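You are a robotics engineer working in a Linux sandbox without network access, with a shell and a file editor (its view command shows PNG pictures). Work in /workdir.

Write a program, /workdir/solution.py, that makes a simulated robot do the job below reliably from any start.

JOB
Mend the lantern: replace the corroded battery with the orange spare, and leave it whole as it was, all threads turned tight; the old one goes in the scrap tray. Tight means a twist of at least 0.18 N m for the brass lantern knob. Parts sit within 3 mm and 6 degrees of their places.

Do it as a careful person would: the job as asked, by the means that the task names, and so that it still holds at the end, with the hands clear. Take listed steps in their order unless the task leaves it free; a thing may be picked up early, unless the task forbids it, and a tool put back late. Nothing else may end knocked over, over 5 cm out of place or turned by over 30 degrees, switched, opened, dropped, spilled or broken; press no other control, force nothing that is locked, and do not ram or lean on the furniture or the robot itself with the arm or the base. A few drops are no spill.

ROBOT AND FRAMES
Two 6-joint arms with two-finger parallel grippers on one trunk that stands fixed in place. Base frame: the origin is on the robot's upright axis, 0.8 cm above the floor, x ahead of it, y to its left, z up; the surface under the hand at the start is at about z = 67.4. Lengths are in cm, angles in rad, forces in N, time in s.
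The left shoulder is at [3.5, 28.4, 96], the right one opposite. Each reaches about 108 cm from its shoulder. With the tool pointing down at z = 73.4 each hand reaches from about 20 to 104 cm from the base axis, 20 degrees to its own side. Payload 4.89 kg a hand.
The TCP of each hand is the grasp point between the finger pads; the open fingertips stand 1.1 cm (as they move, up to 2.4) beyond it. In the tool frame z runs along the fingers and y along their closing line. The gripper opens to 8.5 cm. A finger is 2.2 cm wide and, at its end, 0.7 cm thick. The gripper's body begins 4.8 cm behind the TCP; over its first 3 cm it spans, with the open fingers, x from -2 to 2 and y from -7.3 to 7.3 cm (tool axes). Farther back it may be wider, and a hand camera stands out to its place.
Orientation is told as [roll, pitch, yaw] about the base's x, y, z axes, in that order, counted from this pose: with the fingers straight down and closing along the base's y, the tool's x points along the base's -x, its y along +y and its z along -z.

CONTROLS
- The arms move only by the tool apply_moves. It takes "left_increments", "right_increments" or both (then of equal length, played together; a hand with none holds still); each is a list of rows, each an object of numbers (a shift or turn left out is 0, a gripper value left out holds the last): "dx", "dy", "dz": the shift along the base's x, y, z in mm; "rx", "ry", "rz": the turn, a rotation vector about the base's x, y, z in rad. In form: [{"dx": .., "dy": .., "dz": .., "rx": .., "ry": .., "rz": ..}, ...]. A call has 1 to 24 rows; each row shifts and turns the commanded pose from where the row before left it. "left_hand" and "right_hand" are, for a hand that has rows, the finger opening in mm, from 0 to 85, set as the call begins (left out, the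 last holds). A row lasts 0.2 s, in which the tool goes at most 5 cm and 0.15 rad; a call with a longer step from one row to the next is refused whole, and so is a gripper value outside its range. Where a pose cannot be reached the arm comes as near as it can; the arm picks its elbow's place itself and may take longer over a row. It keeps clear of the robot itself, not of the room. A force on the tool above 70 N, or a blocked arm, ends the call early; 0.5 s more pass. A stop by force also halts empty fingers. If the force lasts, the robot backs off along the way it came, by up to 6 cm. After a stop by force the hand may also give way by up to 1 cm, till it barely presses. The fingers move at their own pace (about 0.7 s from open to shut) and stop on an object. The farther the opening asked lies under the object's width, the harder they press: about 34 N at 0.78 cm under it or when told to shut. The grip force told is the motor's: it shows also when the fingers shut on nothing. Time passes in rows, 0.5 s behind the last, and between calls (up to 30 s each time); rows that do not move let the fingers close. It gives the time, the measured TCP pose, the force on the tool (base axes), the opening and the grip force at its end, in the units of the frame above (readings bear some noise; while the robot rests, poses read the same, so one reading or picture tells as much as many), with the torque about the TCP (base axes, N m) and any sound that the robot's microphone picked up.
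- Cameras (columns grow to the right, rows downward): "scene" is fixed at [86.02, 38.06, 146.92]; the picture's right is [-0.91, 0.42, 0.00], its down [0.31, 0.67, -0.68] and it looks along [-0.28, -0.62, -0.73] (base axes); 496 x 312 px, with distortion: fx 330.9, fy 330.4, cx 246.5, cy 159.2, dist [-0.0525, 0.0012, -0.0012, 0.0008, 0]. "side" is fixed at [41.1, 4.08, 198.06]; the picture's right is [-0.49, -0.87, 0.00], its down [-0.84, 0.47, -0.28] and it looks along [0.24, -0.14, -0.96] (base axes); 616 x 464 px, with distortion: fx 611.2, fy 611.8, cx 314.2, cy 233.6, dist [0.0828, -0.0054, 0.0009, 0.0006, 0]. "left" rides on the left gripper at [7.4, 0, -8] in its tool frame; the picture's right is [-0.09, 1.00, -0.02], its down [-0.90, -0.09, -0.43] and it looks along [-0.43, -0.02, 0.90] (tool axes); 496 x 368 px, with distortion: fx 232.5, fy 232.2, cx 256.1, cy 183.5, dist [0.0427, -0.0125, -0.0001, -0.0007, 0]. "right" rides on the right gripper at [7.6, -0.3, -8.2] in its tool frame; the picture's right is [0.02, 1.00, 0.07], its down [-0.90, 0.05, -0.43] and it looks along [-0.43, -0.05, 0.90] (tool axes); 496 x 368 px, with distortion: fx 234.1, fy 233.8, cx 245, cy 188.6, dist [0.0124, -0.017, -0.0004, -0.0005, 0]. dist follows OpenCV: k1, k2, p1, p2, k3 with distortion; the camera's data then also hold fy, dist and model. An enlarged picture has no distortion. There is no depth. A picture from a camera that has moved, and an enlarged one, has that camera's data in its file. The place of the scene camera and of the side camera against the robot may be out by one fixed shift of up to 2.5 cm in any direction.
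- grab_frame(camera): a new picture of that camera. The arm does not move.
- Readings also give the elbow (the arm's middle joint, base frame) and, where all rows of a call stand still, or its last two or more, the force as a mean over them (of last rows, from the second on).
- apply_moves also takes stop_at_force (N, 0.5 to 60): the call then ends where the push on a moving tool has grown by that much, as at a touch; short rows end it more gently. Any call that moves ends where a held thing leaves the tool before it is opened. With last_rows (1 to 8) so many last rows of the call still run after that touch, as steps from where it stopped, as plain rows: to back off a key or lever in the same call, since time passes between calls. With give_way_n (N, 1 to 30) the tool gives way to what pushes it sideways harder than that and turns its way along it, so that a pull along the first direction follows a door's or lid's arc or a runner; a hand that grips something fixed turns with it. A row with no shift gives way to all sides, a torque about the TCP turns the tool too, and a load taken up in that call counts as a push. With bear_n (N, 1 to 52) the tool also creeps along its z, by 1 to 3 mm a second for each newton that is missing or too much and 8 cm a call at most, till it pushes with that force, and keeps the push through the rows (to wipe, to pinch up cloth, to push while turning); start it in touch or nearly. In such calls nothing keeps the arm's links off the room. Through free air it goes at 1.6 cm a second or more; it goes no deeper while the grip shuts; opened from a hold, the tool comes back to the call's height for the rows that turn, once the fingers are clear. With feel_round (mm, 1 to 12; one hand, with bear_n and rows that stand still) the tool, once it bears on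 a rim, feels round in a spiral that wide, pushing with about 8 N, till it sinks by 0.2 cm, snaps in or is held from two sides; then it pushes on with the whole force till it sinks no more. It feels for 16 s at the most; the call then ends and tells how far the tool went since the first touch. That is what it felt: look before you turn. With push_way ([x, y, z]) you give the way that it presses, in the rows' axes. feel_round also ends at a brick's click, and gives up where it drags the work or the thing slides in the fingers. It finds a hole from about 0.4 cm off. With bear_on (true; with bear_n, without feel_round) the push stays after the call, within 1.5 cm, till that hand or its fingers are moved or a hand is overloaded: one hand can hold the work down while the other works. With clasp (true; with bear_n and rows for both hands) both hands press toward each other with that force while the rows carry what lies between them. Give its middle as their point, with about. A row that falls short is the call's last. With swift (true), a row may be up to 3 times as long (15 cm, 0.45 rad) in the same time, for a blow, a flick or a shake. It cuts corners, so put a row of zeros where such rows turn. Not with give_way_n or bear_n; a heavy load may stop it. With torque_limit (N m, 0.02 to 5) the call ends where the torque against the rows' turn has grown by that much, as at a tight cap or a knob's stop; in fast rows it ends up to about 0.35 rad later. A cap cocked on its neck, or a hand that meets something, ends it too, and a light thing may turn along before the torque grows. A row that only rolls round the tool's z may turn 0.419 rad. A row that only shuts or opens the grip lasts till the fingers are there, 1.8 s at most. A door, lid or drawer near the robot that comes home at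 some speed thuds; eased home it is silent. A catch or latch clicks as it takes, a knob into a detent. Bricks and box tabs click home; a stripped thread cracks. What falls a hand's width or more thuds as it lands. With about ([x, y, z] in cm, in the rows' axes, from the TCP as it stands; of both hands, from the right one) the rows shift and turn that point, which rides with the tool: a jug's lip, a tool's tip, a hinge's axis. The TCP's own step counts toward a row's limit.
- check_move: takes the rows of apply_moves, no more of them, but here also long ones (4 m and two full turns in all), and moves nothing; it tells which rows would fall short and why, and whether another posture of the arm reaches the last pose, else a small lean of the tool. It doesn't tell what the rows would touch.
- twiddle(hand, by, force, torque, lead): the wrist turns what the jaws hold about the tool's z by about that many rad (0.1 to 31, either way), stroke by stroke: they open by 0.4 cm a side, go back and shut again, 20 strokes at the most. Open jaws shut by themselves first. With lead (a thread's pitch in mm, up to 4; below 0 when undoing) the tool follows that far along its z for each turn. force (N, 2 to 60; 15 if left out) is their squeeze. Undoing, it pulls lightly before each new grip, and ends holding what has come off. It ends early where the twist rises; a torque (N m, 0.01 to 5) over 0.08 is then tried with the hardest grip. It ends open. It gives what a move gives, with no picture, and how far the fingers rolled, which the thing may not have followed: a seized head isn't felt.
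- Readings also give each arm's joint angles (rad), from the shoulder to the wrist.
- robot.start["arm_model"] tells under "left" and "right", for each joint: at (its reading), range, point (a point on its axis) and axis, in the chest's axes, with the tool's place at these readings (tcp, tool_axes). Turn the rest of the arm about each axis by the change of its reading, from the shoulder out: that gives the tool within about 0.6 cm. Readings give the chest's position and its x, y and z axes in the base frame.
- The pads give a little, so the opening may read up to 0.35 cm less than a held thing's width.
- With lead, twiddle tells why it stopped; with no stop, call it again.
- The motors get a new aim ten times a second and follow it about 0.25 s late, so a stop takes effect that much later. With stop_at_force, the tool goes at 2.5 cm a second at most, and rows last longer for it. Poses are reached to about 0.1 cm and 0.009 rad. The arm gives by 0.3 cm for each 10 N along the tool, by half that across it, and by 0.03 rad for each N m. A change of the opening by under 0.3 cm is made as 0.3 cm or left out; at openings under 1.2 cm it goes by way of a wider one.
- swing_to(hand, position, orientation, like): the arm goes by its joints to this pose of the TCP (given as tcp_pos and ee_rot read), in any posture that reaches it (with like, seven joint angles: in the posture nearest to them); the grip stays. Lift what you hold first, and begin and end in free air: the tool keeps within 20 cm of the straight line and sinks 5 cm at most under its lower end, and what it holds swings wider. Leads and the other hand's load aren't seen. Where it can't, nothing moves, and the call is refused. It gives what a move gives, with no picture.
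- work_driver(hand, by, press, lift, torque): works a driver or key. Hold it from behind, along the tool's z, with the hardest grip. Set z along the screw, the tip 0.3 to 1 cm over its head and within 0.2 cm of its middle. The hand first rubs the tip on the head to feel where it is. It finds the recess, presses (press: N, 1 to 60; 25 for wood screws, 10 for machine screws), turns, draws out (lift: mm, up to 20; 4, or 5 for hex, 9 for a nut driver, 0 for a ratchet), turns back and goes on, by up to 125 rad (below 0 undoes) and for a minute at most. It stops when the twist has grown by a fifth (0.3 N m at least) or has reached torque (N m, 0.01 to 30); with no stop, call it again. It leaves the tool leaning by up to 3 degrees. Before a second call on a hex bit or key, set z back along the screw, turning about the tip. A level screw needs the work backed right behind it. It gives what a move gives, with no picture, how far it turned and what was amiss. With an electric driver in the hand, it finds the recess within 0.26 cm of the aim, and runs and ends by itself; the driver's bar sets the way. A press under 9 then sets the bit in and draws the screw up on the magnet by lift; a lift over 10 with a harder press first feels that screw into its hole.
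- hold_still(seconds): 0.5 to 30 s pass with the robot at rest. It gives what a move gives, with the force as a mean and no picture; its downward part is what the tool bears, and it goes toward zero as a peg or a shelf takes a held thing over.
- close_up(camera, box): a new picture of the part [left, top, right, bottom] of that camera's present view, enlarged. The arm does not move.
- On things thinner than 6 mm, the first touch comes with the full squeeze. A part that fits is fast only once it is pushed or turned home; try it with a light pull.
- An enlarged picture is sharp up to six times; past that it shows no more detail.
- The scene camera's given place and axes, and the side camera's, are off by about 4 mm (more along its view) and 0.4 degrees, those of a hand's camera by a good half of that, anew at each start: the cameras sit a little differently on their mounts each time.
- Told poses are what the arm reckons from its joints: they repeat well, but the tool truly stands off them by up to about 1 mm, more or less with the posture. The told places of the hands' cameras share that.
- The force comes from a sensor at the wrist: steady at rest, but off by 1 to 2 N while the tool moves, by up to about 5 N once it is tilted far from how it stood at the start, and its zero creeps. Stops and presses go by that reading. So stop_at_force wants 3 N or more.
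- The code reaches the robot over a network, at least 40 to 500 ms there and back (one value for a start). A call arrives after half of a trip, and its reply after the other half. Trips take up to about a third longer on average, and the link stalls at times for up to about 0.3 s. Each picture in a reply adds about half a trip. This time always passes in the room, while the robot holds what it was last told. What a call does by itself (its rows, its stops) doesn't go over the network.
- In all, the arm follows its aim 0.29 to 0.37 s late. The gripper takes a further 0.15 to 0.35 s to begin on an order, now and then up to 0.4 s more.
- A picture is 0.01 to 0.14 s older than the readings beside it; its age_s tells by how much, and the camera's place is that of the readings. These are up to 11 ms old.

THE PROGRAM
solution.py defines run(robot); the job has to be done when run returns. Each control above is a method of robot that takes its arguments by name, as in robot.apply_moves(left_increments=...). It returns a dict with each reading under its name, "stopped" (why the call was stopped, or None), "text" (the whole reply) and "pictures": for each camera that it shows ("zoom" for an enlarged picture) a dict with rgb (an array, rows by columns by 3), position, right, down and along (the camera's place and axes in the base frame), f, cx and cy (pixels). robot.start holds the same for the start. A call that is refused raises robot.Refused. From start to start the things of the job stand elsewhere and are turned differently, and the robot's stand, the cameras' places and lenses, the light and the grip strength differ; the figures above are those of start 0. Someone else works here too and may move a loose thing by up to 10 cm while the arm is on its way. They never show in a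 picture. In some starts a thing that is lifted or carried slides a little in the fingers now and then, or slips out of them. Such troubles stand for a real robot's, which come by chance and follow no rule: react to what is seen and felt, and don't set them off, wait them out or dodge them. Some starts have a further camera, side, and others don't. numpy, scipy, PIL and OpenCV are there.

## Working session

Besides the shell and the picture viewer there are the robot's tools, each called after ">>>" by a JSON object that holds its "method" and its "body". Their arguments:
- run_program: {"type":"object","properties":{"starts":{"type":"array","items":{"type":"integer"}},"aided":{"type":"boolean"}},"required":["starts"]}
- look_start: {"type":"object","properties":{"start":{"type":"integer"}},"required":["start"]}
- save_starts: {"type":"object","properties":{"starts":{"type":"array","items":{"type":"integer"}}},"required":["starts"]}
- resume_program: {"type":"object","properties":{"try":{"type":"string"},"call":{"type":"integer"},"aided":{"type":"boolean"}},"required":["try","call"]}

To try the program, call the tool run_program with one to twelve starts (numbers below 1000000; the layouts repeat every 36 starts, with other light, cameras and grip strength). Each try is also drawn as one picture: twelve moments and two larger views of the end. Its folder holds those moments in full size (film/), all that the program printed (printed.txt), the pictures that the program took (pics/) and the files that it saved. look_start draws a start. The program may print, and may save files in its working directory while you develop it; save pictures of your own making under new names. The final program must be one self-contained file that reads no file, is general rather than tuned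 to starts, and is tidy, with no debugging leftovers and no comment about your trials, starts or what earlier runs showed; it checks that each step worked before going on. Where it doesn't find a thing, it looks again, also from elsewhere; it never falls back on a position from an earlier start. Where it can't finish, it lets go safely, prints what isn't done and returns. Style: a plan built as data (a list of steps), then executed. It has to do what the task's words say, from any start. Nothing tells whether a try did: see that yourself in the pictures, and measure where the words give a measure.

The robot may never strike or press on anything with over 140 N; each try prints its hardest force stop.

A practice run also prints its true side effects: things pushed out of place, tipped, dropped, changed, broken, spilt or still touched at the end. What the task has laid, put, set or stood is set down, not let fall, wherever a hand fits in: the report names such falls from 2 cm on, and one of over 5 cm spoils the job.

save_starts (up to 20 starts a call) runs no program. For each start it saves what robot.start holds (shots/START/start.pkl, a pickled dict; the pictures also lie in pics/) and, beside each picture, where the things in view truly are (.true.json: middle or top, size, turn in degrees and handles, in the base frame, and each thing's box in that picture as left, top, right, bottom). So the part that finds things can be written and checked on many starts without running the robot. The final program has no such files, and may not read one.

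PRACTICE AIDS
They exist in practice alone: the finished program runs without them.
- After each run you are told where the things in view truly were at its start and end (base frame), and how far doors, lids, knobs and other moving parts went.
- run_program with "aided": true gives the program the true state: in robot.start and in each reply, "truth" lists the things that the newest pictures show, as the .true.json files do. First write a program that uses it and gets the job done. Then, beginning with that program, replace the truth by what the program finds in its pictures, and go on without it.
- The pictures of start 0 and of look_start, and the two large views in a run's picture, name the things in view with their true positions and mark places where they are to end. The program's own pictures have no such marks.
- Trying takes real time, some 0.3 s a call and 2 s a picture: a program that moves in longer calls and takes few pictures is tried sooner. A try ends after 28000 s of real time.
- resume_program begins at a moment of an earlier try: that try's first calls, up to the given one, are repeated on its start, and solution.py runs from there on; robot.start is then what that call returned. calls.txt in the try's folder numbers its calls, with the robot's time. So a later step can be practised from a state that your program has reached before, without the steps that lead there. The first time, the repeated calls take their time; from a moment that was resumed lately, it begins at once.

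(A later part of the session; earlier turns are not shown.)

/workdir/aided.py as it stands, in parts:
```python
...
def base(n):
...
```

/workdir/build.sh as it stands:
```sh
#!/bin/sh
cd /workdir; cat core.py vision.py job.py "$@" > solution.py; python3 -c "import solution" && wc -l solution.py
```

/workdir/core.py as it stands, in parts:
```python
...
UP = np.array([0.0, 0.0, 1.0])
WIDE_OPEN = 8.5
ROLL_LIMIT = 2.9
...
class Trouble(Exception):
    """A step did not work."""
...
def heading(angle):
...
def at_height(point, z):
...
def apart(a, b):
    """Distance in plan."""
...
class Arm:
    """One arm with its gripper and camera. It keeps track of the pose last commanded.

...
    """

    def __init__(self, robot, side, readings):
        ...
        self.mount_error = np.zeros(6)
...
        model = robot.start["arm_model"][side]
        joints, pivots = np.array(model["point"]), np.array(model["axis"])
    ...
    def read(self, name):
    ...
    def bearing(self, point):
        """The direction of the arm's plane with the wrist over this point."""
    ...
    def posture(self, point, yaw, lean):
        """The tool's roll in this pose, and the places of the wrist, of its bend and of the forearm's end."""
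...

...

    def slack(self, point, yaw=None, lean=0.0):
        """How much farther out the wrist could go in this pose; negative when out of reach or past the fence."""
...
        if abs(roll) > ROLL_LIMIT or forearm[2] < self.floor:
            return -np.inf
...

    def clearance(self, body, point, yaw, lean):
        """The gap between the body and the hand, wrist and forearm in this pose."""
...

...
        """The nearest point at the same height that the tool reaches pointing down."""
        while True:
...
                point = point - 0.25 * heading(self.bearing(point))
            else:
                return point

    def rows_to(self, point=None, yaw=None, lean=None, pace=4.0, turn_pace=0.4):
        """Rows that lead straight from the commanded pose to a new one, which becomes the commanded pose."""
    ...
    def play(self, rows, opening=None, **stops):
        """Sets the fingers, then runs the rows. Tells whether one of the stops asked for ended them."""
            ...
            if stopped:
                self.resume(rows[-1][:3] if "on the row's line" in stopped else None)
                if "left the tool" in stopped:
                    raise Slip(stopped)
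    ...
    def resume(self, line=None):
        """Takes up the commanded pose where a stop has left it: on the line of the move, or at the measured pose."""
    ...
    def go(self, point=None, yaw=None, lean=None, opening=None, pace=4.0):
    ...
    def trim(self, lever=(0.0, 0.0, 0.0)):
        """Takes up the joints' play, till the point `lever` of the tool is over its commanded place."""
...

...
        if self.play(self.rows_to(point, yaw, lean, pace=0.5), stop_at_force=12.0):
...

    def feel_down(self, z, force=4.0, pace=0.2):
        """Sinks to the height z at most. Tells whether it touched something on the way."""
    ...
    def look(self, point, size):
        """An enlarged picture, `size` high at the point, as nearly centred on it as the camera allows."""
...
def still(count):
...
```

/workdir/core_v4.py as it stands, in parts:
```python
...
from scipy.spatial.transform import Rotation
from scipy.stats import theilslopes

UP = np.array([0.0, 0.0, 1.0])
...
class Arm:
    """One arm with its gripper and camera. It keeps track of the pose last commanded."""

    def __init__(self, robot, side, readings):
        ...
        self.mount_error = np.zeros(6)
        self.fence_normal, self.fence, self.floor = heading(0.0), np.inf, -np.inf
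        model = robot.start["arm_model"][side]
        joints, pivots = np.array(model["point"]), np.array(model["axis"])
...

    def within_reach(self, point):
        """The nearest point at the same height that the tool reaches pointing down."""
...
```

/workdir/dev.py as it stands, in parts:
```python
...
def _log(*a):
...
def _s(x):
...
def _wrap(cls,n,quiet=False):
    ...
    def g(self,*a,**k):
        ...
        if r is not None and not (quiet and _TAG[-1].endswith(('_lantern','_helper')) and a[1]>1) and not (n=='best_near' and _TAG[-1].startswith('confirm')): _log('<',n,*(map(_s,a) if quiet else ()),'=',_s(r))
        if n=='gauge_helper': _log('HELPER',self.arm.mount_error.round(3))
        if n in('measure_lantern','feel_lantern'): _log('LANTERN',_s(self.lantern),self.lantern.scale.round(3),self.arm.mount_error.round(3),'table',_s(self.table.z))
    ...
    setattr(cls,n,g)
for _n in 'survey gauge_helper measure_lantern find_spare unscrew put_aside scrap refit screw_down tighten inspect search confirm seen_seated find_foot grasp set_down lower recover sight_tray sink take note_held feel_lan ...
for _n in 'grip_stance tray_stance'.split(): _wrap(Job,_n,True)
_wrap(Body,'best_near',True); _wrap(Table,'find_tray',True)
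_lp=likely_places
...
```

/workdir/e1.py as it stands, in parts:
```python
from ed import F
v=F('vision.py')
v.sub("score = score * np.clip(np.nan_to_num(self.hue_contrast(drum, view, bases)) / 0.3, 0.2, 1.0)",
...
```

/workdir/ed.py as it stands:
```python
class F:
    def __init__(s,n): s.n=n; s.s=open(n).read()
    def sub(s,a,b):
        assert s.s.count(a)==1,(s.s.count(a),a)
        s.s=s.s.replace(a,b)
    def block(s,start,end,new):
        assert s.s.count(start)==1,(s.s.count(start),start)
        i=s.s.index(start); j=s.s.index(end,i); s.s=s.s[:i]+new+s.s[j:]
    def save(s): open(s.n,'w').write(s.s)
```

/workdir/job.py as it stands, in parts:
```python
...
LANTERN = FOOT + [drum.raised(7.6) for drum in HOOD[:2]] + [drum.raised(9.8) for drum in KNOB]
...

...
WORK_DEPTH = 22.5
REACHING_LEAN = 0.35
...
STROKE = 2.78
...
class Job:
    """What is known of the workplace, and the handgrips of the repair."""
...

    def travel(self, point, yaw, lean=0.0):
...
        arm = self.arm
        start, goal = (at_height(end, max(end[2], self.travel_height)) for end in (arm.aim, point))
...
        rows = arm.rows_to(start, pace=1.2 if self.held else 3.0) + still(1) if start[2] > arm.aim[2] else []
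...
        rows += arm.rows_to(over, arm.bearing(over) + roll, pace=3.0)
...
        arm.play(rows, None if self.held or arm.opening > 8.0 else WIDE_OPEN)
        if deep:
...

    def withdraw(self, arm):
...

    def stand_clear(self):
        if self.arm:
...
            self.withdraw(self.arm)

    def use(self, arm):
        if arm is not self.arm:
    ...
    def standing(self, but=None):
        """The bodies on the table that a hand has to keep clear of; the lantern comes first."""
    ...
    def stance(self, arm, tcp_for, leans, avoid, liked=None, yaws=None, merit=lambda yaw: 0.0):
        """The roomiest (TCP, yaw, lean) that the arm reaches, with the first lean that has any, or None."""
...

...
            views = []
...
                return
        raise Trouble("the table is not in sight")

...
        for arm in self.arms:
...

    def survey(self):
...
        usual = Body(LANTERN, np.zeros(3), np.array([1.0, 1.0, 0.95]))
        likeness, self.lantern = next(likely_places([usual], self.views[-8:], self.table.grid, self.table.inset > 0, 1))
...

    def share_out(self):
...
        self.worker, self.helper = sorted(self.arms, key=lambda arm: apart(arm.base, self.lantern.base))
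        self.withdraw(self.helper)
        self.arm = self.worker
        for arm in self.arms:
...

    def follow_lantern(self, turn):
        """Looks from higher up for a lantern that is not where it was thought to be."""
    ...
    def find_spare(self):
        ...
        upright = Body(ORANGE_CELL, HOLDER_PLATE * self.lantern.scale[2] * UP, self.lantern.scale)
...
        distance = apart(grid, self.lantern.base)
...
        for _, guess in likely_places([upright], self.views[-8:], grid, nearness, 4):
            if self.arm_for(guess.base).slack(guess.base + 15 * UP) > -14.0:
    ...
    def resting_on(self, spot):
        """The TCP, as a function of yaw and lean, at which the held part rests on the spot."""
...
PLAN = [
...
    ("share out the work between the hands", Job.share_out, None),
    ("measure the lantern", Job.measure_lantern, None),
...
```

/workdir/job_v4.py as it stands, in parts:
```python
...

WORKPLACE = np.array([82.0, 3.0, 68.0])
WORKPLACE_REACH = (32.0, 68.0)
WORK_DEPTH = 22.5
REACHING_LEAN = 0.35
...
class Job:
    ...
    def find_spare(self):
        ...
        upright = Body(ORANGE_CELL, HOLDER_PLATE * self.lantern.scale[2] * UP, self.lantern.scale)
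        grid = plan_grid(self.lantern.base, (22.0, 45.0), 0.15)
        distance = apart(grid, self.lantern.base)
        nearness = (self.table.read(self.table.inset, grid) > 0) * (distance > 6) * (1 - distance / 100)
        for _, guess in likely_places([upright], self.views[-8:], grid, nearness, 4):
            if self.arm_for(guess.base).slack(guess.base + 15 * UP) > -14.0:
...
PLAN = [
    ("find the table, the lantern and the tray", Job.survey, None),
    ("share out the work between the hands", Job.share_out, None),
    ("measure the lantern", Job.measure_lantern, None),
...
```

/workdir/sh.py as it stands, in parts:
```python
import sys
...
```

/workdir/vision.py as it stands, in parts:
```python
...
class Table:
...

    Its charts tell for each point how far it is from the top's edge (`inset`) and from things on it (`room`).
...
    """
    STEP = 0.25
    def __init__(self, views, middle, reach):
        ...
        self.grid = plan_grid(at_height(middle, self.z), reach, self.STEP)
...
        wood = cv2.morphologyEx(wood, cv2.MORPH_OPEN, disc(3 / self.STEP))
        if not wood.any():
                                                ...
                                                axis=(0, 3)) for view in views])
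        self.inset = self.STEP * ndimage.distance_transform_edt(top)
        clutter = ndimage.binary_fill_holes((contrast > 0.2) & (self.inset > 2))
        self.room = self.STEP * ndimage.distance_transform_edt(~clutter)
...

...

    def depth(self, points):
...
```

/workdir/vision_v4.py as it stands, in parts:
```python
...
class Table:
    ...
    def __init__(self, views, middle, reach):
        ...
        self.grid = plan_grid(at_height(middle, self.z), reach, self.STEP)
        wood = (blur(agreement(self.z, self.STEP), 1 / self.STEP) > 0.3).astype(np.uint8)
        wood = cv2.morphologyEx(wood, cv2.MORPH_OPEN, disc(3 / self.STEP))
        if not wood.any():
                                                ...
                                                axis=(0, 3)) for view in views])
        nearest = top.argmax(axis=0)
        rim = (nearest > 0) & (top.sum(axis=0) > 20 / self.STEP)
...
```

```bash
cd /workdir && grep -c "open_air" core.py job.py; cp job.py job_v4.py; cp core.py core_v4.py; cp vision.py vision_v4.py; python3 - <<'E'
from ed import F
c=F('core.py')
c.sub('from scipy.stats import theilslopes\n','')
c.sub('''        self.fence_normal, self.fence, self.floor = heading(0.0), np.inf, -np.inf
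''','''        self.inward, self.open_air, self.fence, self.floor = heading(0.0), np.inf, np.inf, -np.inf
''')
c.sub('''    """One arm with its gripper and camera. It keeps track of the pose last commanded."""
''','''    """One arm with its gripper and camera. It keeps track of the pose last commanded.

    Tall things stand at the table's back. Counted along `inward`, the arm moves freely up to `open_air`,
    feels its way from there, and never passes `fence`.
    """
''')
c.block('    def slack(self, point','    def clearance(','''    def intrusion(self, point, yaw=0.0, lean=0.0):
        """How far inward the wrist or the forearm's end stands in this pose."""
        return np.max(np.array(self.posture(point, yaw, lean)[1:]) @ self.inward)

    def slack(self, point, yaw=None, lean=0.0):
        """How much farther out the wrist could go in this pose; negative when out of reach or past the fence."""
        yaw = self.bearing(point) if yaw is None else yaw
        roll, _, _, forearm = self.posture(point, yaw, lean)
        if abs(roll) > ROLL_LIMIT or forearm[2] < self.floor:
            return -np.inf
        return min(self.span - np.linalg.norm(forearm - self.base), self.fence - self.intrusion(point, yaw, lean))

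''')
c.block('    def within_reach(self, point):','    def rows_to(','''    def within_reach(self, point, in_open_air=False):
        """The nearest point at the same height that the tool reaches pointing down."""
        while True:
            if self.intrusion(point) > (self.open_air if in_open_air else self.fence) - 0.4:
                point = point - 0.25 * self.inward
            elif self.slack(point) < 0.4:
                point = point - 0.25 * heading(self.bearing(point))
            else:
                return point

''')
c.sub('''    def feel_down(self''','''    def venture(self, point, lean):
        """Feels its way inward to the point. If it meets something, it backs off and draws the fence there."""
        if self.play(self.rows_to(point, lean=lean, pace=0.5), stop_at_force=12.0):
            self.fence = self.intrusion(self.aim, self.yaw, self.lean) - 1.0
            self.open_air = min(self.open_air, self.fence)
            self.go(self.aim - 3.0 * self.inward)
            raise Trouble(f"the {self.side} hand met something above the table")

    def feel_down(self''')
c.save()

v=F('vision.py')
v.sub('''    Its charts tell for each point how far it is from the top's edge (`inset`) and from things on it (`room`).
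''','''    Its charts tell for each point how far it is from the top's edge (`inset`) and from things on it (`room`).
    Its front edge lies at the distance `front` along the direction `inward`.
''')
v.sub('''        wood = (blur(agreement(self.z, self.STEP), 1 / self.STEP) > 0.3).astype(np.uint8)
''','''        agreed = agreement(self.z, self.STEP)
        wood = (blur(agreed, 1 / self.STEP) > 0.3).astype(np.uint8)
''')
v.block('        nearest = top.argmax(axis=0)','        self.inset = ','')
v.sub('''distance_transform_edt(~clutter)
''','''distance_transform_edt(~clutter)
        self.inward, self.front = self.front_edge(self.STEP * ndimage.distance_transform_edt(agreed != 0) > 3.0)

    def front_edge(self, well_seen):
        """The longest straight stretch of the top's outline that faces the robot, and is no mere end of the views."""
        outline = self.inset == self.STEP
        ways = np.array([heading(turn) for turn in np.arange(-1.3, 1.3, 0.005)])
        fronts = np.min(self.grid[outline] @ ways.T, axis=0)
        lengths = self.STEP * np.exp(-(self.grid[outline & well_seen] @ ways.T - fronts) ** 2).sum(axis=0)
        if lengths.max() < 20.0:
            raise Trouble("the table's edge is not in sight")
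        return ways[lengths.argmax()], fronts[lengths.argmax()]
''')
v.save()

j=F('job.py')
j.sub('''WORKPLACE = np.array([82.0, 3.0, 68.0])
WORKPLACE_REACH = (32.0, 68.0)
''','''WORKPLACE = np.array([75.0, 3.0, 68.0])
WORKPLACE_REACH = (39.0, 68.0)
LOOKOUT = np.array([62.0, 3.0, 110.0])
OPEN_DEPTH = 15.0
''')
j.block('    def travel(self, point','    def use(self, arm)','''    def travel(self, point, yaw, lean=0.0):
        """Rises, crosses through the open air with the tool upright and ends above the point."""
        arm = self.arm
        start, goal = (at_height(end, max(end[2], self.travel_height)) for end in (arm.aim, point))
        out, over = (arm.within_reach(end, in_open_air=True) for end in (start, goal))
        rows = arm.rows_to(start, pace=1.2 if self.held else 3.0) + still(1) if start[2] > arm.aim[2] else []
        if arm.lean or apart(start, out):
            rows += arm.rows_to(out, lean=0.0, pace=3.0)
        safe_roll = STROKE - 0.012 * apart(out, over)
        roll = np.clip(arm.yaw - arm.bearing(out), -safe_roll, safe_roll)
        rows += arm.rows_to(yaw=arm.bearing(out) + roll)
        rows += arm.rows_to(over, arm.bearing(over) + roll, pace=3.0)
        rows += arm.rows_to(yaw=np.clip(yaw, arm.bearing(over) - ROLL_LIMIT, arm.bearing(over) + ROLL_LIMIT))
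        deep = arm.intrusion(goal, yaw, lean) > arm.open_air
        if not deep and (lean or apart(over, goal)):
            rows += arm.rows_to(goal, yaw, lean, pace=3.0)
        arm.play(rows, None if self.held or arm.opening > 8.0 else WIDE_OPEN)
        if deep:
            arm.venture(goal, yaw, lean)

    def withdraw(self, arm):
        arm.go(arm.within_reach(np.array([48.0, np.copysign(48.0, arm.base[1]), self.table.z + 32])), 0.0, 0.0)

    def stand_clear(self):
        if self.arm:
            above = self.arm.within_reach(at_height(self.arm.aim, self.travel_height), in_open_air=True)
            self.travel(above, self.arm.bearing(above))
            self.withdraw(self.arm)

''')
j.block('    def survey(self):','        usual = Body(LANTERN','''    def find_table(self):
        """Finds from close to the trunk where the table's front edge runs."""
        left, right = self.arms
        left.go(np.array([38.0, 40.0, LOOKOUT[2]]), 0.0, 0.0, WIDE_OPEN)
        for x in (48.0, 56.0, 40.0):
            views = []
            for y in (-24.0, -8.0, 8.0):
                right.go(np.array([x, y, LOOKOUT[2]]), 0.0, 0.3, None if views else WIDE_OPEN)
                views.append(right.look(np.array([x + 19, y, WORKPLACE[2]]), 58.0))
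            with suppress(Trouble):
                self.chart(views)
                return
        raise Trouble("the table is not in sight")

    def chart(self, views):
        """Charts the table from these views, and fences both arms off from its back."""
        table = self.table = Table(views, WORKPLACE, WORKPLACE_REACH)
        for arm in self.arms:
            arm.inward, arm.floor = table.inward, table.z + 10.0
            arm.open_air, arm.fence = table.front + OPEN_DEPTH, table.front + WORK_DEPTH

    def survey(self):
        """Looks along the table's edge with both hands, from other stations and farther inward each time."""
        (left, right), inward, shift = self.arms, self.table.inward, len(self.views) / 2
        middle = LOOKOUT - max(self.table.depth(LOOKOUT) + 5.0, 0.0) * inward
        for arm, places in ((right, (-5, -23, -41, -59)), (left, (59, 41, 23, 5))):
            for place in places:
                station = middle + (place - shift * np.sign(place)) * np.cross(UP, inward)
                off_trunk = np.r_[max(station[0], 36.0), station[1:]]
                arm.go(arm.within_reach(off_trunk, in_open_air=True), np.arctan2(inward[1], inward[0]), 0.25)
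                self.views.append(arm.look(at_height(station, WORKPLACE[2]) + (17 + shift / 2) * inward, 50 + shift))
        self.chart(self.views[-8:])
''')
j.block('    def share_out(self):','    def follow_lantern','''    def share_out(self):
        """Gives the work to the nearer hand, and lets both hands pass freely over the lantern."""
        self.worker, self.helper = sorted(self.arms, key=lambda arm: apart(arm.base, self.lantern.base))
        self.withdraw(self.helper)
        self.arm = self.worker
        for arm in self.arms:
            arm.open_air = max(arm.open_air, arm.intrusion(self.lantern.base) + 2.5)
            arm.fence = max(arm.fence, arm.open_air)

''')
j.sub('''        grid = plan_grid(self.lantern.base, (22.0, 45.0), 0.15)
        distance = apart(grid, self.lantern.base)
        nearness = (self.table.read(self.table.inset, grid) > 0) * (distance > 6) * (1 - distance / 100)
''','''        grid = plan_grid(self.lantern.base, 45.0, 0.15)
        distance = apart(grid, self.lantern.base)
        in_front = (self.table.read(self.table.inset, grid) > 0) & (self.table.depth(grid) < WORK_DEPTH + 9.0)
        nearness = in_front * (distance > 6) * (1 - distance / 100)
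''')
j.sub('''    ("find the table, the lantern and the tray", Job.survey, None),
''','''    ("find the table", Job.find_table, None),
    ("find the lantern and the tray", Job.survey, None),
''')
j.save()
c=F('core.py')
c.sub('def venture(self, point, lean):','def venture(self, point, yaw, lean):')
c.sub('self.rows_to(point, lean=lean, pace=0.5), stop_at_force=12.0','self.rows_to(point, yaw, lean, pace=0.5), stop_at_force=12.0')
c.save()
E
grep -n -B2 -A14 "def survey" job.py | tail -8
```

```text
core.py:0
job.py:0
214-                off_trunk = np.r_[max(station[0], 36.0), station[1:]]
215-                arm.go(arm.within_reach(off_trunk, in_open_air=True), np.arctan2(inward[1], inward[0]), 0.25)
216-                self.views.append(arm.look(at_height(station, WORKPLACE[2]) + (17 + shift / 2) * inward, 50 + shift))
217-        self.chart(self.views[-8:])
218-        usual = Body(LANTERN, np.zeros(3), np.array([1.0, 1.0, 0.95]))
219-        likeness, self.lantern = next(likely_places([usual], self.views[-8:], self.table.grid, self.table.inset > 0, 1))
220-        tray = self.table.find_tray(self.views)
221-        if likeness < 0.27 or not tray:
```

```bash
cd /workdir && python3 - <<'E'
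from ed import F
c=F('core.py')
c.sub('''                self.resume(rows[-1][:3] if "on the row's line" in stopped else None)
''','''                on_line = "on the row's line" in stopped and np.allclose(rows[-1][3:], 0.0)
                self.resume(rows[-1][:3] if on_line else None)
''')
c.save()
j=F('job.py')
j.sub('(place - shift * np.sign(place))','(place + shift * np.sign(place))')
j.sub('''        for arm, places in ((right''','''        self.withdraw(left)
        for arm, places in ((right''')
j.save()
d=F('dev.py')
d.sub("for _n in 'survey ","for _n in 'find_table survey ")
d.sub("        if n=='gauge_helper'","        if n in('find_table','survey'): _log('EDGE',np.degrees(np.arctan2(*self.table.inward[1::-1])).round(1),_s(self.table.front),_s(self.table.z))\n        if n=='gauge_helper'")
d.sub("_wrap(Body,'best_near',True);","_wrap(Arm,'venture'); _wrap(Body,'best_near',True);")
d.save()
E
cat > inj4.py <<'E'


# ---- practice only: leaves the knob deep under the lamp
_sdn=Job.set_down; _N=[0]
def _set(self,*a,**k):
    _N[0]+=1
    if _N[0]>1: return _sdn(self,*a,**k)
    T=self.table; p=self.held
    spots=T.grid[::2,::2].reshape(-1,3)*[1,1,0]+self.lantern.base*UP
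    s=(spots-self.lantern.base)@np.cross(UP,T.inward)
    ok=(T.read(T.room,spots)>3)&(abs(T.depth(spots)-25.5)<1.5)&(s>14)&(s<34)
    for spot in spots[ok][np.argsort(abs(s[ok]-22))]:
        st=self.stance(self.arm,self.resting_on(spot),[0.2,0.35],self.standing())
        if st: break
    else: return _sdn(self,*a,**k)
    self.lower(*st); self.let_go(); p.body=self.hold.resting(spot-13*T.inward)
    raise Trouble('LEFT DEEP %s'%spot.round(1))
Job.set_down=_set
E
./build.sh dev.py inj4.py; awk 'length>120' core.py vision.py job.py
```

```text
1610 solution.py
```

>>> {"method": "run_program", "body": {"starts": [57,58,60], "aided": true}}

```text
start 57: the program ran to its end; ended at 1215 s after 454 calls; force stops 0; side effects: gl knob on the floor; picture: runs/032_start57/film.png
truly, at the start (base frame, cm): cast lantern foot middle [79.9, -6.6, 74.0], turned -42.0 degrees; clear lantern globe middle [79.9, -6.6, 73.3], turned -42.0 degrees; solar lantern hood middle [79.9, -6.6, 77.1], turned -42.0 degrees; orange spare middle [59.1, 10.3, 72.1], turned -136.0 degrees; brass lantern knob middle [79.9, -6.6, 79.2], turned 74.0 degrees; corroded battery middle [79.0, -5.7, 73.6], turned -42.0 degrees; scrap top [98.4, -8.4, 68.9], turned -40.0 degrees; light meter power button middle [65.0, 28.7, 70.6], slid to -0.0 (shut 0.0, open 0.2); spare cell holder middle [57.7, 11.3, 69.8], turned -37.0 degrees; light meter middle [63.9, 31.6, 70.0], turned 21.0 degrees; flashlight button middle [49.3, 36.9, 71.5], slid to -0.0 (shut 0.0, open 0.2); red flashlight middle [49.0, 35.5, 70.2], turned 76.0 degrees; black plastic cover middle [77.7, 36.1, 69.5], turned -34.0 degrees; brass compass middle [62.4, 45.5, 69.1], turned -35.0 degrees; solar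 transmitter board middle [83.6, 30.5, 69.3], turned -31.0 degrees; log pad middle [42.4, 47.1, 68.9], turned -27.0 degrees
truly, at the end (base frame, cm): 
truly, parts that move: light meter power button slides from 0 (shut) to 2 (open) mm: -0 at the start, -0 to -0 on the way, -0 at the end; flashlight button slides from 0 (shut) to 2 (open) mm: -0 at the start, -0 to -0 on the way, -0 at the end; tachometer button slides from 0 (shut) to 2 (open) mm: -0 at the start, -0 to -0 on the way, -0 at the end; copper pickup ring turns from -20 (shut) to 20 (open) degrees: -1.9 at the start, -1.9 to -1.9 on the way, -1.9 at the end; pickup leads turns from -4 (shut) to 30 (open) degrees: -0.7 at the start, -0.7 to -0.7 on the way, -0.7 at the end
Trouble: stopped in row 10 (right hand): the held thing left the tool; the commanded pose is now the measured one
Trouble: the right arm fell short of its aim
Trouble: the right arm fell short of its aim
Trouble: the right arm fell short of its aim
Not done: put the knob aside; put the hood aside; put the globe aside; lay the old battery in the scrap tray; put the spare in; put the globe back; put the hood back; set the knob on the rod; screw the knob tight; stand the lantern where it was; look the work over; take the hands away.

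start 58: the program ran to its end; ended at 972 s after 438 calls; force stops 0; side effects: none; picture: runs/032_start58/film.png
truly, at the start (base frame, cm): cast lantern foot middle [70.6, 6.5, 72.1], turned -109.0 degrees; clear lantern globe middle [70.6, 6.5, 71.4], turned -109.0 degrees; solar lantern hood middle [70.6, 6.5, 74.9], turned -109.0 degrees; orange spare middle [70.7, 25.0, 70.4], turned -3.0 degrees; brass lantern knob middle [70.6, 6.5, 76.9], turned 53.0 degrees; corroded battery middle [70.9, 7.6, 71.7], turned -109.0 degrees; scrap top [73.9, -22.4, 67.5], turned -64.0 degrees; scrap tray middle [73.9, -22.4, 68.2], turned -64.0 degrees; spare cell holder middle [69.9, 26.4, 68.3], turned -63.0 degrees; light meter power button middle [92.1, 37.1, 69.1], slid to -0.0 (shut 0.0, open 0.2)
truly, at the end (base frame, cm): cast lantern foot middle [70.7, 6.5, 72.1], turned -109.0 degrees; clear lantern globe middle [70.7, 6.6, 71.4], turned -108.0 degrees; solar lantern hood middle [70.7, 6.6, 74.9], turned -103.0 degrees; orange spare middle [71.0, 7.6, 71.7], turned -109.0 degrees; brass lantern knob middle [70.7, 6.5, 76.7], turned 31.0 degrees; corroded battery middle [73.8, -22.8, 68.1], turned -17.0 degrees; scrap top [73.9, -22.4, 67.5], turned -64.0 degrees; spare cell holder middle [69.9, 26.4, 68.3], turned -63.0 degrees
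truly, parts that move: light meter power button slides from 0 (shut) to 2 (open) mm: -0 at the start, -0 to -0 on the way, -0 at the end; tachometer button slides from 0 (shut) to 2 (open) mm: -0 at the start, -0 to -0 on the way, -0 at the end; copper pickup ring turns from -20 (shut) to 20 (open) degrees: 0.7 at the start, 0.7 to 0.7 on the way, 0.7 at the end; tester jaw slides from 8 (shut) to 0 (open) mm: 0 at the start, 0 to 0 on the way, 0 at the end
Trouble: LEFT DEEP [82.  29.  67.2]
Trouble: stopped in row 13 (left hand): the held thing left the tool; the commanded pose is now the measured one
Trouble: the fingers met something on their way to the globe
The knob is tightened to 0.34 N m.
The lantern is mended.

start 60: the program ran to its end; ended at 826 s after 307 calls; force stops 0; side effects: none; picture: runs/032_start60/film.png
truly, at the start (base frame, cm): cast lantern foot middle [90.8, -14.1, 77.3], turned -99.0 degrees; clear lantern globe middle [90.8, -14.1, 76.6], turned -99.0 degrees; solar lantern hood middle [90.8, -14.1, 80.3], turned -99.0 degrees; orange spare middle [97.6, -0.5, 75.4], turned 13.0 degrees; brass lantern knob middle [90.8, -14.1, 82.3], turned -5.0 degrees; corroded battery middle [91.0, -12.9, 76.8], turned -99.0 degrees; scrap top [85.8, -43.8, 72.3], turned -100.0 degrees; scrap tray middle [85.8, -43.8, 73.0], turned -100.0 degrees
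truly, at the end (base frame, cm): cast lantern foot middle [88.8, -14.4, 77.3], turned -101.0 degrees; clear lantern globe middle [88.8, -14.4, 76.5], turned -100.0 degrees; solar lantern hood middle [88.8, -14.4, 80.3], turned -99.0 degrees; orange spare middle [89.1, -13.1, 76.8], turned 175.0 degrees; brass lantern knob middle [88.8, -14.4, 82.3], turned 49.0 degrees; corroded battery middle [86.1, -44.2, 72.9], turned -149.0 degrees; scrap top [85.8, -43.9, 72.3], turned -100.0 degrees
truly, parts that move: tachometer button slides from 0 (shut) to 2 (open) mm: -0 at the start, -0 to -0 on the way, -0 at the end; light meter power button slides from 0 (shut) to 2 (open) mm: -0 at the start, -0 to -0 on the way, -0 at the end; flashlight button slides from 0 (shut) to 2 (open) mm: -0 at the start, -0 to -0 on the way, -0 at the end; tester jaw slides from 8 (shut) to 0 (open) mm: 0 at the start, 0 to 0 on the way, 0 at the end
The knob is tightened to 0.35 N m.
The lantern is mended.
```

```bash
cd /workdir && grep -H EDGE runs/032_*/log.txt; grep -c "> venture" runs/032_*/log.txt; n=$(grep -n "left the tool" runs/032_start57/log.txt | head -1 | cut -d: -f1); python3 lg.py 032_start57 $((n-4)) $n; for n in $(grep -n "fell short" runs/032_start57/log.txt | head -1 | cut -d: -f1); do python3 lg.py 032_start57 $((n-7)) $((n+7)); done; n=$(grep -n "left the tool" runs/032_start58/log.txt | head -1 | cut -d: -f1); python3 lg.py 032_start58 $((n-3)) $n;  n=$(grep -n "met something" runs/032_start58/log.txt | head -1 | cut -d: -f1); python3 lg.py 032_start58 $((n-7)) $((n)); grep FOUND runs/032_start58/log.txt | tail -4
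```

```text
runs/032_start57/log.txt:EDGE 57.9 28.14 69.20
runs/032_start57/log.txt:EDGE 55.6 28.92 68.90
runs/032_start58/log.txt:EDGE 2.0 58.25 67.00
runs/032_start58/log.txt:EDGE 2.9 58.91 67.10
runs/032_start60/log.txt:EDGE -15.2 78.09 72.20
runs/032_start60/log.txt:EDGE -14.0 81.13 71.90
runs/032_start57/log.txt:51
runs/032_start58/log.txt:29
runs/032_start60/log.txt:4
101 HOLD B[ 0.02 -0. 2.61][ 0. 0. -1.] -0.0
102 > put_aside knob
103 > take knob
104 > lower [70.23 18.32 71.28] 0.60 0.20
105 .82 r [67.76 5.02 83.63] [0.004 2.995] F [-0.4 -0.4 -0.8] T -0.02 w 0.0 heard: thud stopped in row 1d): the held thing left t
269 likely (0.13,B[81.38 16.98 68.5 ])
270 likely (0.29,B[81.07 17.55 69.6 ][ 0.88 -0.48 0. ])
271 likely (0.23,B[75.9 14.37 69.6 ][ 0.78 -0.62 0. ])
272 > confirm knob (B[81.14 17.66 69.6 ][ 0.79 -0.61 0. ],B[81.12 17.62 69.6 ][ 0.82 -0.57 0. ],B[81.09 17.58 69.6 ][ 0.85 -0.53 
273 .193 r [71.71 3.71 83.44] [0.0 -0.874] F [-0.7 0.2 -0.1] T -0.02 w 8.48
274 > venture [76.46 9.29 83.51] -0.88 0.00
275 .194 r [75.87 9.93 83.46] [0.0 -0.872] F [-0.2 0.7 0.3] T -0.01 w 8.48
276 !! venture the right arm fell short of its aim
281 > recover
282 .195 r [75.89 9.92 83.48] [0.0 -0.872] F [-0.3 0.5 -0.1] T -0.01 w 8.48
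283 .196 r [75.89 9.92 83.48] [0.0 -0.872] F [-0.5 0.6 -0.2] T -0.02 w 8.48
257 HOLD B[0.26 0. 2.9 ][-0.2 0. -0.98] 0.2
258 > set_down
259 > lower [73.26 16.96 70.07] -0.73 0.20
260 .170 l [78.52 28.86 81.69] [-0.136 0.005] F [1.1 0.2 -0.1] T -0.02 w 1.24 heard: thud ST the held thing left the tool; the co
511 < confirm = True
512 FOUND [64.53 15.21 70.24] [0. 0. 1.] true [64.5 15.2 70.2] 0
514 > grasp globe [64.53 15.21 73.18] -0.22 0.00
515 .281 l [64.43 15.23 81.23] [-0.004 -0.218] F [-0.1 -0.4 0.4] T -0.03 w 8.51
516 .282 l [64.51 15.22 76.49] [-0.004 -0.218] F [-0.4 -0.3 0.5] T -0.01 w 6.6
517 .283 l [64.58 15.24 74.97] [-0.003 -0.218] F [-0.8 -0.6 1.3] T 0.0 w 6.6 ST forceh
518 !! grasp the fingers met something on their way to the globe
  FOUND [64.53 15.21 70.24] [0. 0. 1.] true [64.5, 15.2, 70.2] 0
   FOUND [67.33 16.48 70.24] [0. 0. 1.] true [67.3, 16.5, 70.2] 0
  FOUND [78.78 -2.09 68.12] [ 0. -0.  1.] true [78.8, -2.1, 68.1] 0
  FOUND [73.53 16.75 67.97] [ 0. -0.  1.] true [73.5, 16.7, 68.0] 0
```

```bash
cd /workdir && python3 - <<'E'
import re,numpy as np
L=open('runs/032_start57/log.txt').read().split('\n')
num=lambda s:np.array([float(x) for x in re.findall(r'-?\d+\.?\d*',s[s.index('['):s.index(']')])])
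o=[]
for i,l in enumerate(L[:300]):
    if '> venture' in l: o.append('%d:%s'%(i+1,(num(L[i+1])-num(l))[:2].round(2)))
print(*o)
for i,l in enumerate(L[:300]):
    if l.strip().startswith('.') and len(l.split(' w ')[1])>6 and i>104: print(i+1,l.strip()[:60],l.split(' w ')[1][:160])
E
```

```text
139:[0.02 0.  ] 142:[ 0.01 -0.01] 177:[-0.08  0.12] 185:[-0.04  0.16] 188:[-0.01  0.15] 193:[-0.11  0.18] 196:[-0.12  0.25] 200:[-0.22  0.24] 208:[-0.32  0.37] 211:[-0.39  0.43] 216:[-0.37  0.4 ] 219:[-0.37  0.41] 223:[-0.26  0.42] 235:[-0.37  0.54] 238:[-0.36  0.53] 266:[-0.54  0.55] 274:[-0.59  0.64]
109 . 83 232.6 r [67.75, 5.03, 83.61] [0.004, 2.995] F [0.1, 0.2 0.0 heard: thud, thud
```

```bash
cd /workdir && python3 - <<'E'
from ed import F
c=F('core.py')
c.sub('''hand met something above the table")
''','''hand met something above the table")
        self.trim()
''')
c.save()
E
./build.sh dev.py inj4.py
```

```text
1611 solution.py
```

>>> {"method": "run_program", "body": {"starts": [93,129,255,256], "aided": true}}

```text
start 93: the program ran to its end; ended at 834 s after 356 calls; force stops 0; side effects: none; picture: runs/033_start93/film.png
truly, at the start (base frame, cm): cast lantern foot middle [79.9, -6.6, 74.0], turned -42.0 degrees; clear lantern globe middle [79.9, -6.6, 73.3], turned -42.0 degrees; solar lantern hood middle [79.9, -6.6, 77.1], turned -42.0 degrees; orange spare middle [59.1, 10.3, 72.1], turned -136.0 degrees; brass lantern knob middle [79.9, -6.6, 79.2], turned 74.0 degrees; corroded battery middle [79.0, -5.7, 73.6], turned -42.0 degrees; scrap top [98.4, -8.4, 68.9], turned -40.0 degrees; light meter power button middle [65.0, 28.7, 70.6], slid to -0.0 (shut 0.0, open 0.2); spare cell holder middle [57.7, 11.3, 69.8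], turned -37.0 degrees; light meter middle [63.9, 31.6, 70.0], turned 21.0 degrees; black plastic cover middle [77.7, 36.1, 69.5], turned -34.0 degrees; solar transmitter board middle [83.6, 30.5, 69.3], turned -31.0 degrees; copper pickup ring middle [91.5, 23.2, 69.0], turned to -1.9 degrees (shut -20.0, open 20.0); flashlight button middle [49.3, 36.9, 71.5], slid to -0.0 (shut 0.0, open 0.2); blank sheet middle [92.1, 12.2, 68.6], its own corners [[79.6, 12.2, 68.6], [97.2, 0.9, 68.6], [104.5, 12.2, 68.6], [87.0, 23.5, 68.6]], 100% lying open; circuit drawing middle [92.5, 11.9, 68.6], its own corners [[80.1, 12.2, 68.6], [97.2, 0.4, 68.6], [104.9, 11.5, 68.7], [87.7, 23.3, 68.6]], 100% lying open
truly, at the end (base frame, cm): cast lantern foot middle [79.8, -6.3, 74.0], turned -40.0 degrees; clear lantern globe middle [79.8, -6.3, 73.2], turned -40.0 degrees; solar lantern hood middle [79.8, -6.3, 77.1], turned -40.0 degrees; orange spare middle [78.9, -5.5, 73.6], turned 149.0 degrees; brass lantern knob middle [79.8, -6.3, 79.0], turned -144.0 degrees; corroded battery middle [98.0, -8.0, 69.6], turned -7.0 degrees; scrap top [98.4, -8.3, 68.9], turned -40.0 degrees; flashlight button middle [49.3, 36.9, 71.5], slid to -0.0 (shut 0.0, open 0.2); red flashlight middle [49.0, 35.5, 70.2], turned 76.0 degrees; log pad middle [42.4, 47.1, 68.9], turned -27.0 degrees; light meter middle [63.9, 31.6, 70.0], turned 21.0 degrees; light meter power button middle [65.0, 28.7, 70.6], slid to -0.0 (shut 0.0, open 0.2); compass needle middle [62.4, 45.5, 69.2], turned to 0.0 degrees (shut 0.0, open 360.0); brass compass middle [62.4, 45.5, 69.1], turned -35.0 degrees; spare cell holder middle [57.7, 11.3, 69.8], turned -37.0 degrees; blue lens cloth middle [50.5, 61.6,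 68.6], its own corners [[40.9, 59.1, 68.6], [52.4, 52.8, 68.9], [59.5, 63.7, 68.6], [48.0, 70.1, 68.8]], 100% lying open
truly, parts that move: light meter power button slides from 0 (shut) to 2 (open) mm: -0 at the start, -0 to -0 on the way, -0 at the end; copper pickup ring turns from -20 (shut) to 20 (open) degrees: -1.9 at the start, -1.9 to -1.9 on the way, -1.9 at the end; flashlight button slides from 0 (shut) to 2 (open) mm: -0 at the start, -0 to -0 on the way, -0 at the end; compass needle turns from 0 (shut) to 360 (open) degrees: 0 at the start, 0 to 0 on the way, 0 at the end; tachometer button slides from 0 (shut) to 2 (open) mm: -0 at the start, -0 to -0 on the way, -0 at the end; tester jaw slides from 9 (shut) to 0 (open) mm: 0 at the start, 0 to 0 on the way, 0 at the end
Trouble: LEFT DEEP [69.5 17.5 68.6]
The knob is tightened to 0.39 N m.
The lantern is mended.

start 129: the program ran to its end; ended at 481 s after 198 calls; force stops 0; side effects: none; picture: runs/033_start129/film.png
truly, at the start (base frame, cm): cast lantern foot middle [79.9, -6.6, 74.0], turned -42.0 degrees; clear lantern globe middle [79.9, -6.6, 73.3], turned -42.0 degrees; solar lantern hood middle [79.9, -6.6, 77.1], turned -42.0 degrees; orange spare middle [59.1, 10.3, 72.1], turned -136.0 degrees; brass lantern knob middle [79.9, -6.6, 79.2], turned 74.0 degrees; corroded battery middle [79.0, -5.7, 73.6], turned -42.0 degrees; scrap top [98.4, -8.4, 68.9], turned -40.0 degrees; light meter power button middle [65.0, 28.7, 70.6], slid to -0.0 (shut 0.0, open 0.2); spare cell holder middle [57.7, 11.3, 69.8], turned -37.0 degrees; light meter middle [63.9, 31.6, 70.0], turned 21.0 degrees; black plastic cover middle [77.7, 36.1, 69.5], turned -34.0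 degrees; solar transmitter board middle [83.6, 30.5, 69.3], turned -31.0 degrees; flashlight button middle [49.3, 36.9, 71.5], slid to -0.0 (shut 0.0, open 0.2); red flashlight middle [49.0, 35.5, 70.2], turned 76.0 degrees; copper pickup ring middle [91.5, 23.2, 69.0], turned to -1.9 degrees (shut -20.0, open 20.0); blank sheet middle [92.1, 12.2, 68.6], its own corners [[79.6, 12.2, 68.6], [97.2, 0.9, 68.6], [104.5, 12.2, 68.6], [87.0, 23.5, 68.6]], 100% lying open
truly, at the end (base frame, cm): cast lantern foot middle [80.0, -6.6, 74.0], turned -42.0 degrees; clear lantern globe middle [80.0, -6.6, 73.3], turned -42.0 degrees; solar lantern hood middle [80.0, -6.6, 77.1], turned -42.0 degrees; orange spare middle [59.1, 10.3, 72.1], turned -136.0 degrees; brass lantern knob middle [84.0, -11.2, 69.7], turned 48.0 degrees; corroded battery middle [79.0, -5.7, 73.6], turned -42.0 degrees; scrap top [98.4, -8.4, 68.9], turned -40.0 degrees; flashlight button middle [49.3, 36.9, 71.5], slid to -0.0 (shut 0.0, open 0.2); red flashlight middle [49.0, 35.5, 70.2], turned 76.0 degrees; log pad middle [42.4, 47.1, 68.9], turned -27.0 degrees; light meter middle [63.9, 31.6, 70.0], turned 21.0 degrees; light meter power button middle [65.0, 28.7, 70.6], slid to -0.0 (shut 0.0, open 0.2); compass needle middle [62.4, 45.5, 69.2], turned to 0.0 degrees (shut 0.0, open 360.0); brass compass middle [62.4, 45.5, 69.1], turned -35.0 degrees; spare cell holder middle [57.7, 11.3, 69.8], turned -37.0 degrees; blue lens cloth middle [50.5, 61.6, 68.6], its own corners [[40.9, 59.1, 68.6], [52.4, 52.8, 68.9], [59.5, 63.7, 68.6], [48.0, 70.1, 68.8]], 100% lying open
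truly, parts that move: light meter power button slides from 0 (shut) to 2 (open) mm: -0 at the start, -0 to -0 on the way, -0 at the end; flashlight button slides from 0 (shut) to 2 (open) mm: -0 at the start, -0 to -0 on the way, -0 at the end; copper pickup ring turns from -20 (shut) to 20 (open) degrees: -1.9 at the start, -1.9 to -1.9 on the way, -1.9 at the end; compass needle turns from 0 (shut) to 360 (open) degrees: 0 at the start, 0 to 0 on the way, 0 at the end; tachometer button slides from 0 (shut) to 2 (open) mm: -0 at the start, -0 to -0 on the way, -0 at the end
Trouble: LEFT DEEP [70.5 18.5 68.6]
Trouble: stopped in row 10 (right hand): the held thing left the tool; the commanded pose is now the measured one
Trouble: the knob cannot be got at
Trouble: the knob cannot be got at
Not done: put the knob aside; put the hood aside; put the globe aside; lay the old battery in the scrap tray; put the spare in; put the globe back; put the hood back; set the knob on the rod; screw the knob tight; stand the lantern where it was; look the work over; take the hands away.

start 255: the program ran to its end; ended at 991 s after 422 calls; force stops 0; side effects: none; picture: runs/033_start255/film.png
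truly, at the start (base frame, cm): cast lantern foot middle [79.9, 34.5, 72.9], turned -77.0 degrees; clear lantern globe middle [79.9, 34.5, 72.3], turned -77.0 degrees; solar lantern hood middle [79.9, 34.5, 75.8], turned -77.0 degrees; orange spare middle [78.5, 49.1, 71.2], turned -29.0 degrees; brass lantern knob middle [79.9, 34.5, 77.7], turned -77.0 degrees; corroded battery middle [79.6, 35.7, 72.5], turned -77.0 degrees; scrap top [91.6, 6.6, 68.2], turned -68.0 degrees; spare cell holder middle [76.7, 51.5, 69.0], turned -95.0 degrees
truly, at the end (base frame, cm): cast lantern foot middle [79.7, 34.5, 72.9], turned -72.0 degrees; clear lantern globe middle [79.8, 34.5, 72.3], turned -73.0 degrees; solar lantern hood middle [79.7, 34.5, 75.8], turned -66.0 degrees; orange spare middle [79.3, 35.6, 72.5], turned -118.0 degrees; brass lantern knob middle [79.7, 34.5, 77.7], turned -29.0 degrees; corroded battery middle [90.8, 7.2, 68.9], turned 53.0 degrees; scrap top [91.6, 6.6, 68.2], turned -68.0 degrees; spare cell holder middle [76.7, 51.5, 69.0], turned -95.0 degrees
truly, parts that move: light meter power button slides from 0 (shut) to 2 (open) mm: -0 at the start, -0 to -0 on the way, -0 at the end; copper pickup ring turns from -20 (shut) to 20 (open) degrees: -0 at the start, -0 to -0 on the way, -0 at the end; tachometer button slides from 0 (shut) to 2 (open) mm: -0 at the start, -0 to -0 on the way, -0 at the end; toy robot body turns from -16 (shut) to 16 (open) degrees: 0 at the start, 0 to 0 on the way, 0 at the end; tester jaw slides from 8 (shut) to 0 (open) mm: 0 at the start, 0 to 0 on the way, 0 at the end
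Trouble: LEFT DEEP [90.5 59.5 67.8]
The knob is tightened to 0.34 N m.
The lantern is mended.

start 256: the program ran to its end; ended at 889 s after 375 calls; force stops 0; side effects: none; picture: runs/033_start256/film.png
truly, at the start (base frame, cm): cast lantern foot middle [92.3, 20.8, 69.0], turned -15.0 degrees; clear lantern globe middle [92.3, 20.8, 68.3], turned -15.0 degrees; solar lantern hood middle [92.3, 20.8, 71.8], turned -15.0 degrees; orange spare middle [90.0, 37.9, 67.2], turned 27.0 degrees; brass lantern knob middle [92.3, 20.8, 73.8], turned 91.0 degrees; corroded battery middle [91.1, 21.2, 68.6], turned -15.0 degrees; scrap top [95.0, 2.0, 64.3], turned -77.0 degrees; spare cell holder middle [88.0, 40.9, 65.1], turned -87.0 degrees
truly, at the end (base frame, cm): cast lantern foot middle [92.6, 20.8, 69.0], turned -17.0 degrees; clear lantern globe middle [92.6, 20.8, 68.3], turned -17.0 degrees; solar lantern hood middle [92.6, 20.8, 71.8], turned -18.0 degrees; orange spare middle [91.4, 21.2, 68.6], turned -12.0 degrees; brass lantern knob middle [92.6, 20.8, 73.7], turned 136.0 degrees; corroded battery middle [95.2, 1.9, 64.9], turned -130.0 degrees; scrap top [95.0, 2.0, 64.3], turned -77.0 degrees
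truly, parts that move: tachometer button slides from 0 (shut) to 2 (open) mm: -0 at the start, -0 to -0 on the way, -0 at the end; copper pickup ring turns from -20 (shut) to 20 (open) degrees: -0 at the start, -0 to -0 on the way, -0 at the end; light meter power button slides from 0 (shut) to 2 (open) mm: -0 at the start, -0 to -0 on the way, -0 at the end; tester jaw slides from 9 (shut) to 0 (open) mm: 0 at the start, 0 to 0 on the way, 0 at the end
Trouble: LEFT DEEP [98.5 44.  64. ]
The knob is tightened to 0.37 N m.
The lantern is mended.
```

```bash
cd /workdir; grep -H EDGE runs/033_*/log.txt; grep FOUND runs/033_start129/log.txt | tail -2; n=$(grep -n "left the tool" runs/033_start129/log.txt | head -1 | cut -d: -f1); python3 lg.py 033_start129 $((n-5)) $n; n=$(ls runs/033_start129/v*.pkl | wc -l); python3 sh.py 033_start129 2 $((n-2)) $((n-1))
```

```text
runs/033_start129/log.txt:EDGE 52.4 31.50 68.90
runs/033_start129/log.txt:EDGE 55.6 28.76 68.60
runs/033_start255/log.txt:EDGE 12.3 74.26 68.10
runs/033_start255/log.txt:EDGE 12.6 75.25 67.90
runs/033_start256/log.txt:EDGE 8.9 78.69 64.30
runs/033_start256/log.txt:EDGE 8.3 79.37 64.10
runs/033_start93/log.txt:EDGE 55.9 29.83 68.70
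runs/033_start93/log.txt:EDGE 56.1 28.71 68.80
   FOUND [ 83.72 -10.95  69.74] [-0.74  0.68  0.  ] true [84.0, -11.2, 69.7] 90
  FOUND [ 83.73 -10.93  69.74] [-0.74  0.68  0.  ] true [84.0, -11.2, 69.7] 90
245 > note_held knob B[70.62 18.48 68.64]
246 HOLD B[ 0.31 -0. 2.96][-0.2 0. -0.98] 0.2
247 > set_down
248 > lower [ 87.67 -14.27 71.6 ] 1.29 0.20
249 .175 r [77.78 -4.83 84.27] [0.005 0.384] F [-0.4 -0.4 -1.5] T 0.01 w 2.15
250 .176 r [87.76 -14.3 84.29] [-0.103 1.295] F [0.2 -1.2 -0.2] T 0.0 w 1.13 heard: thud stopped in row 1d): the held thing left 
```

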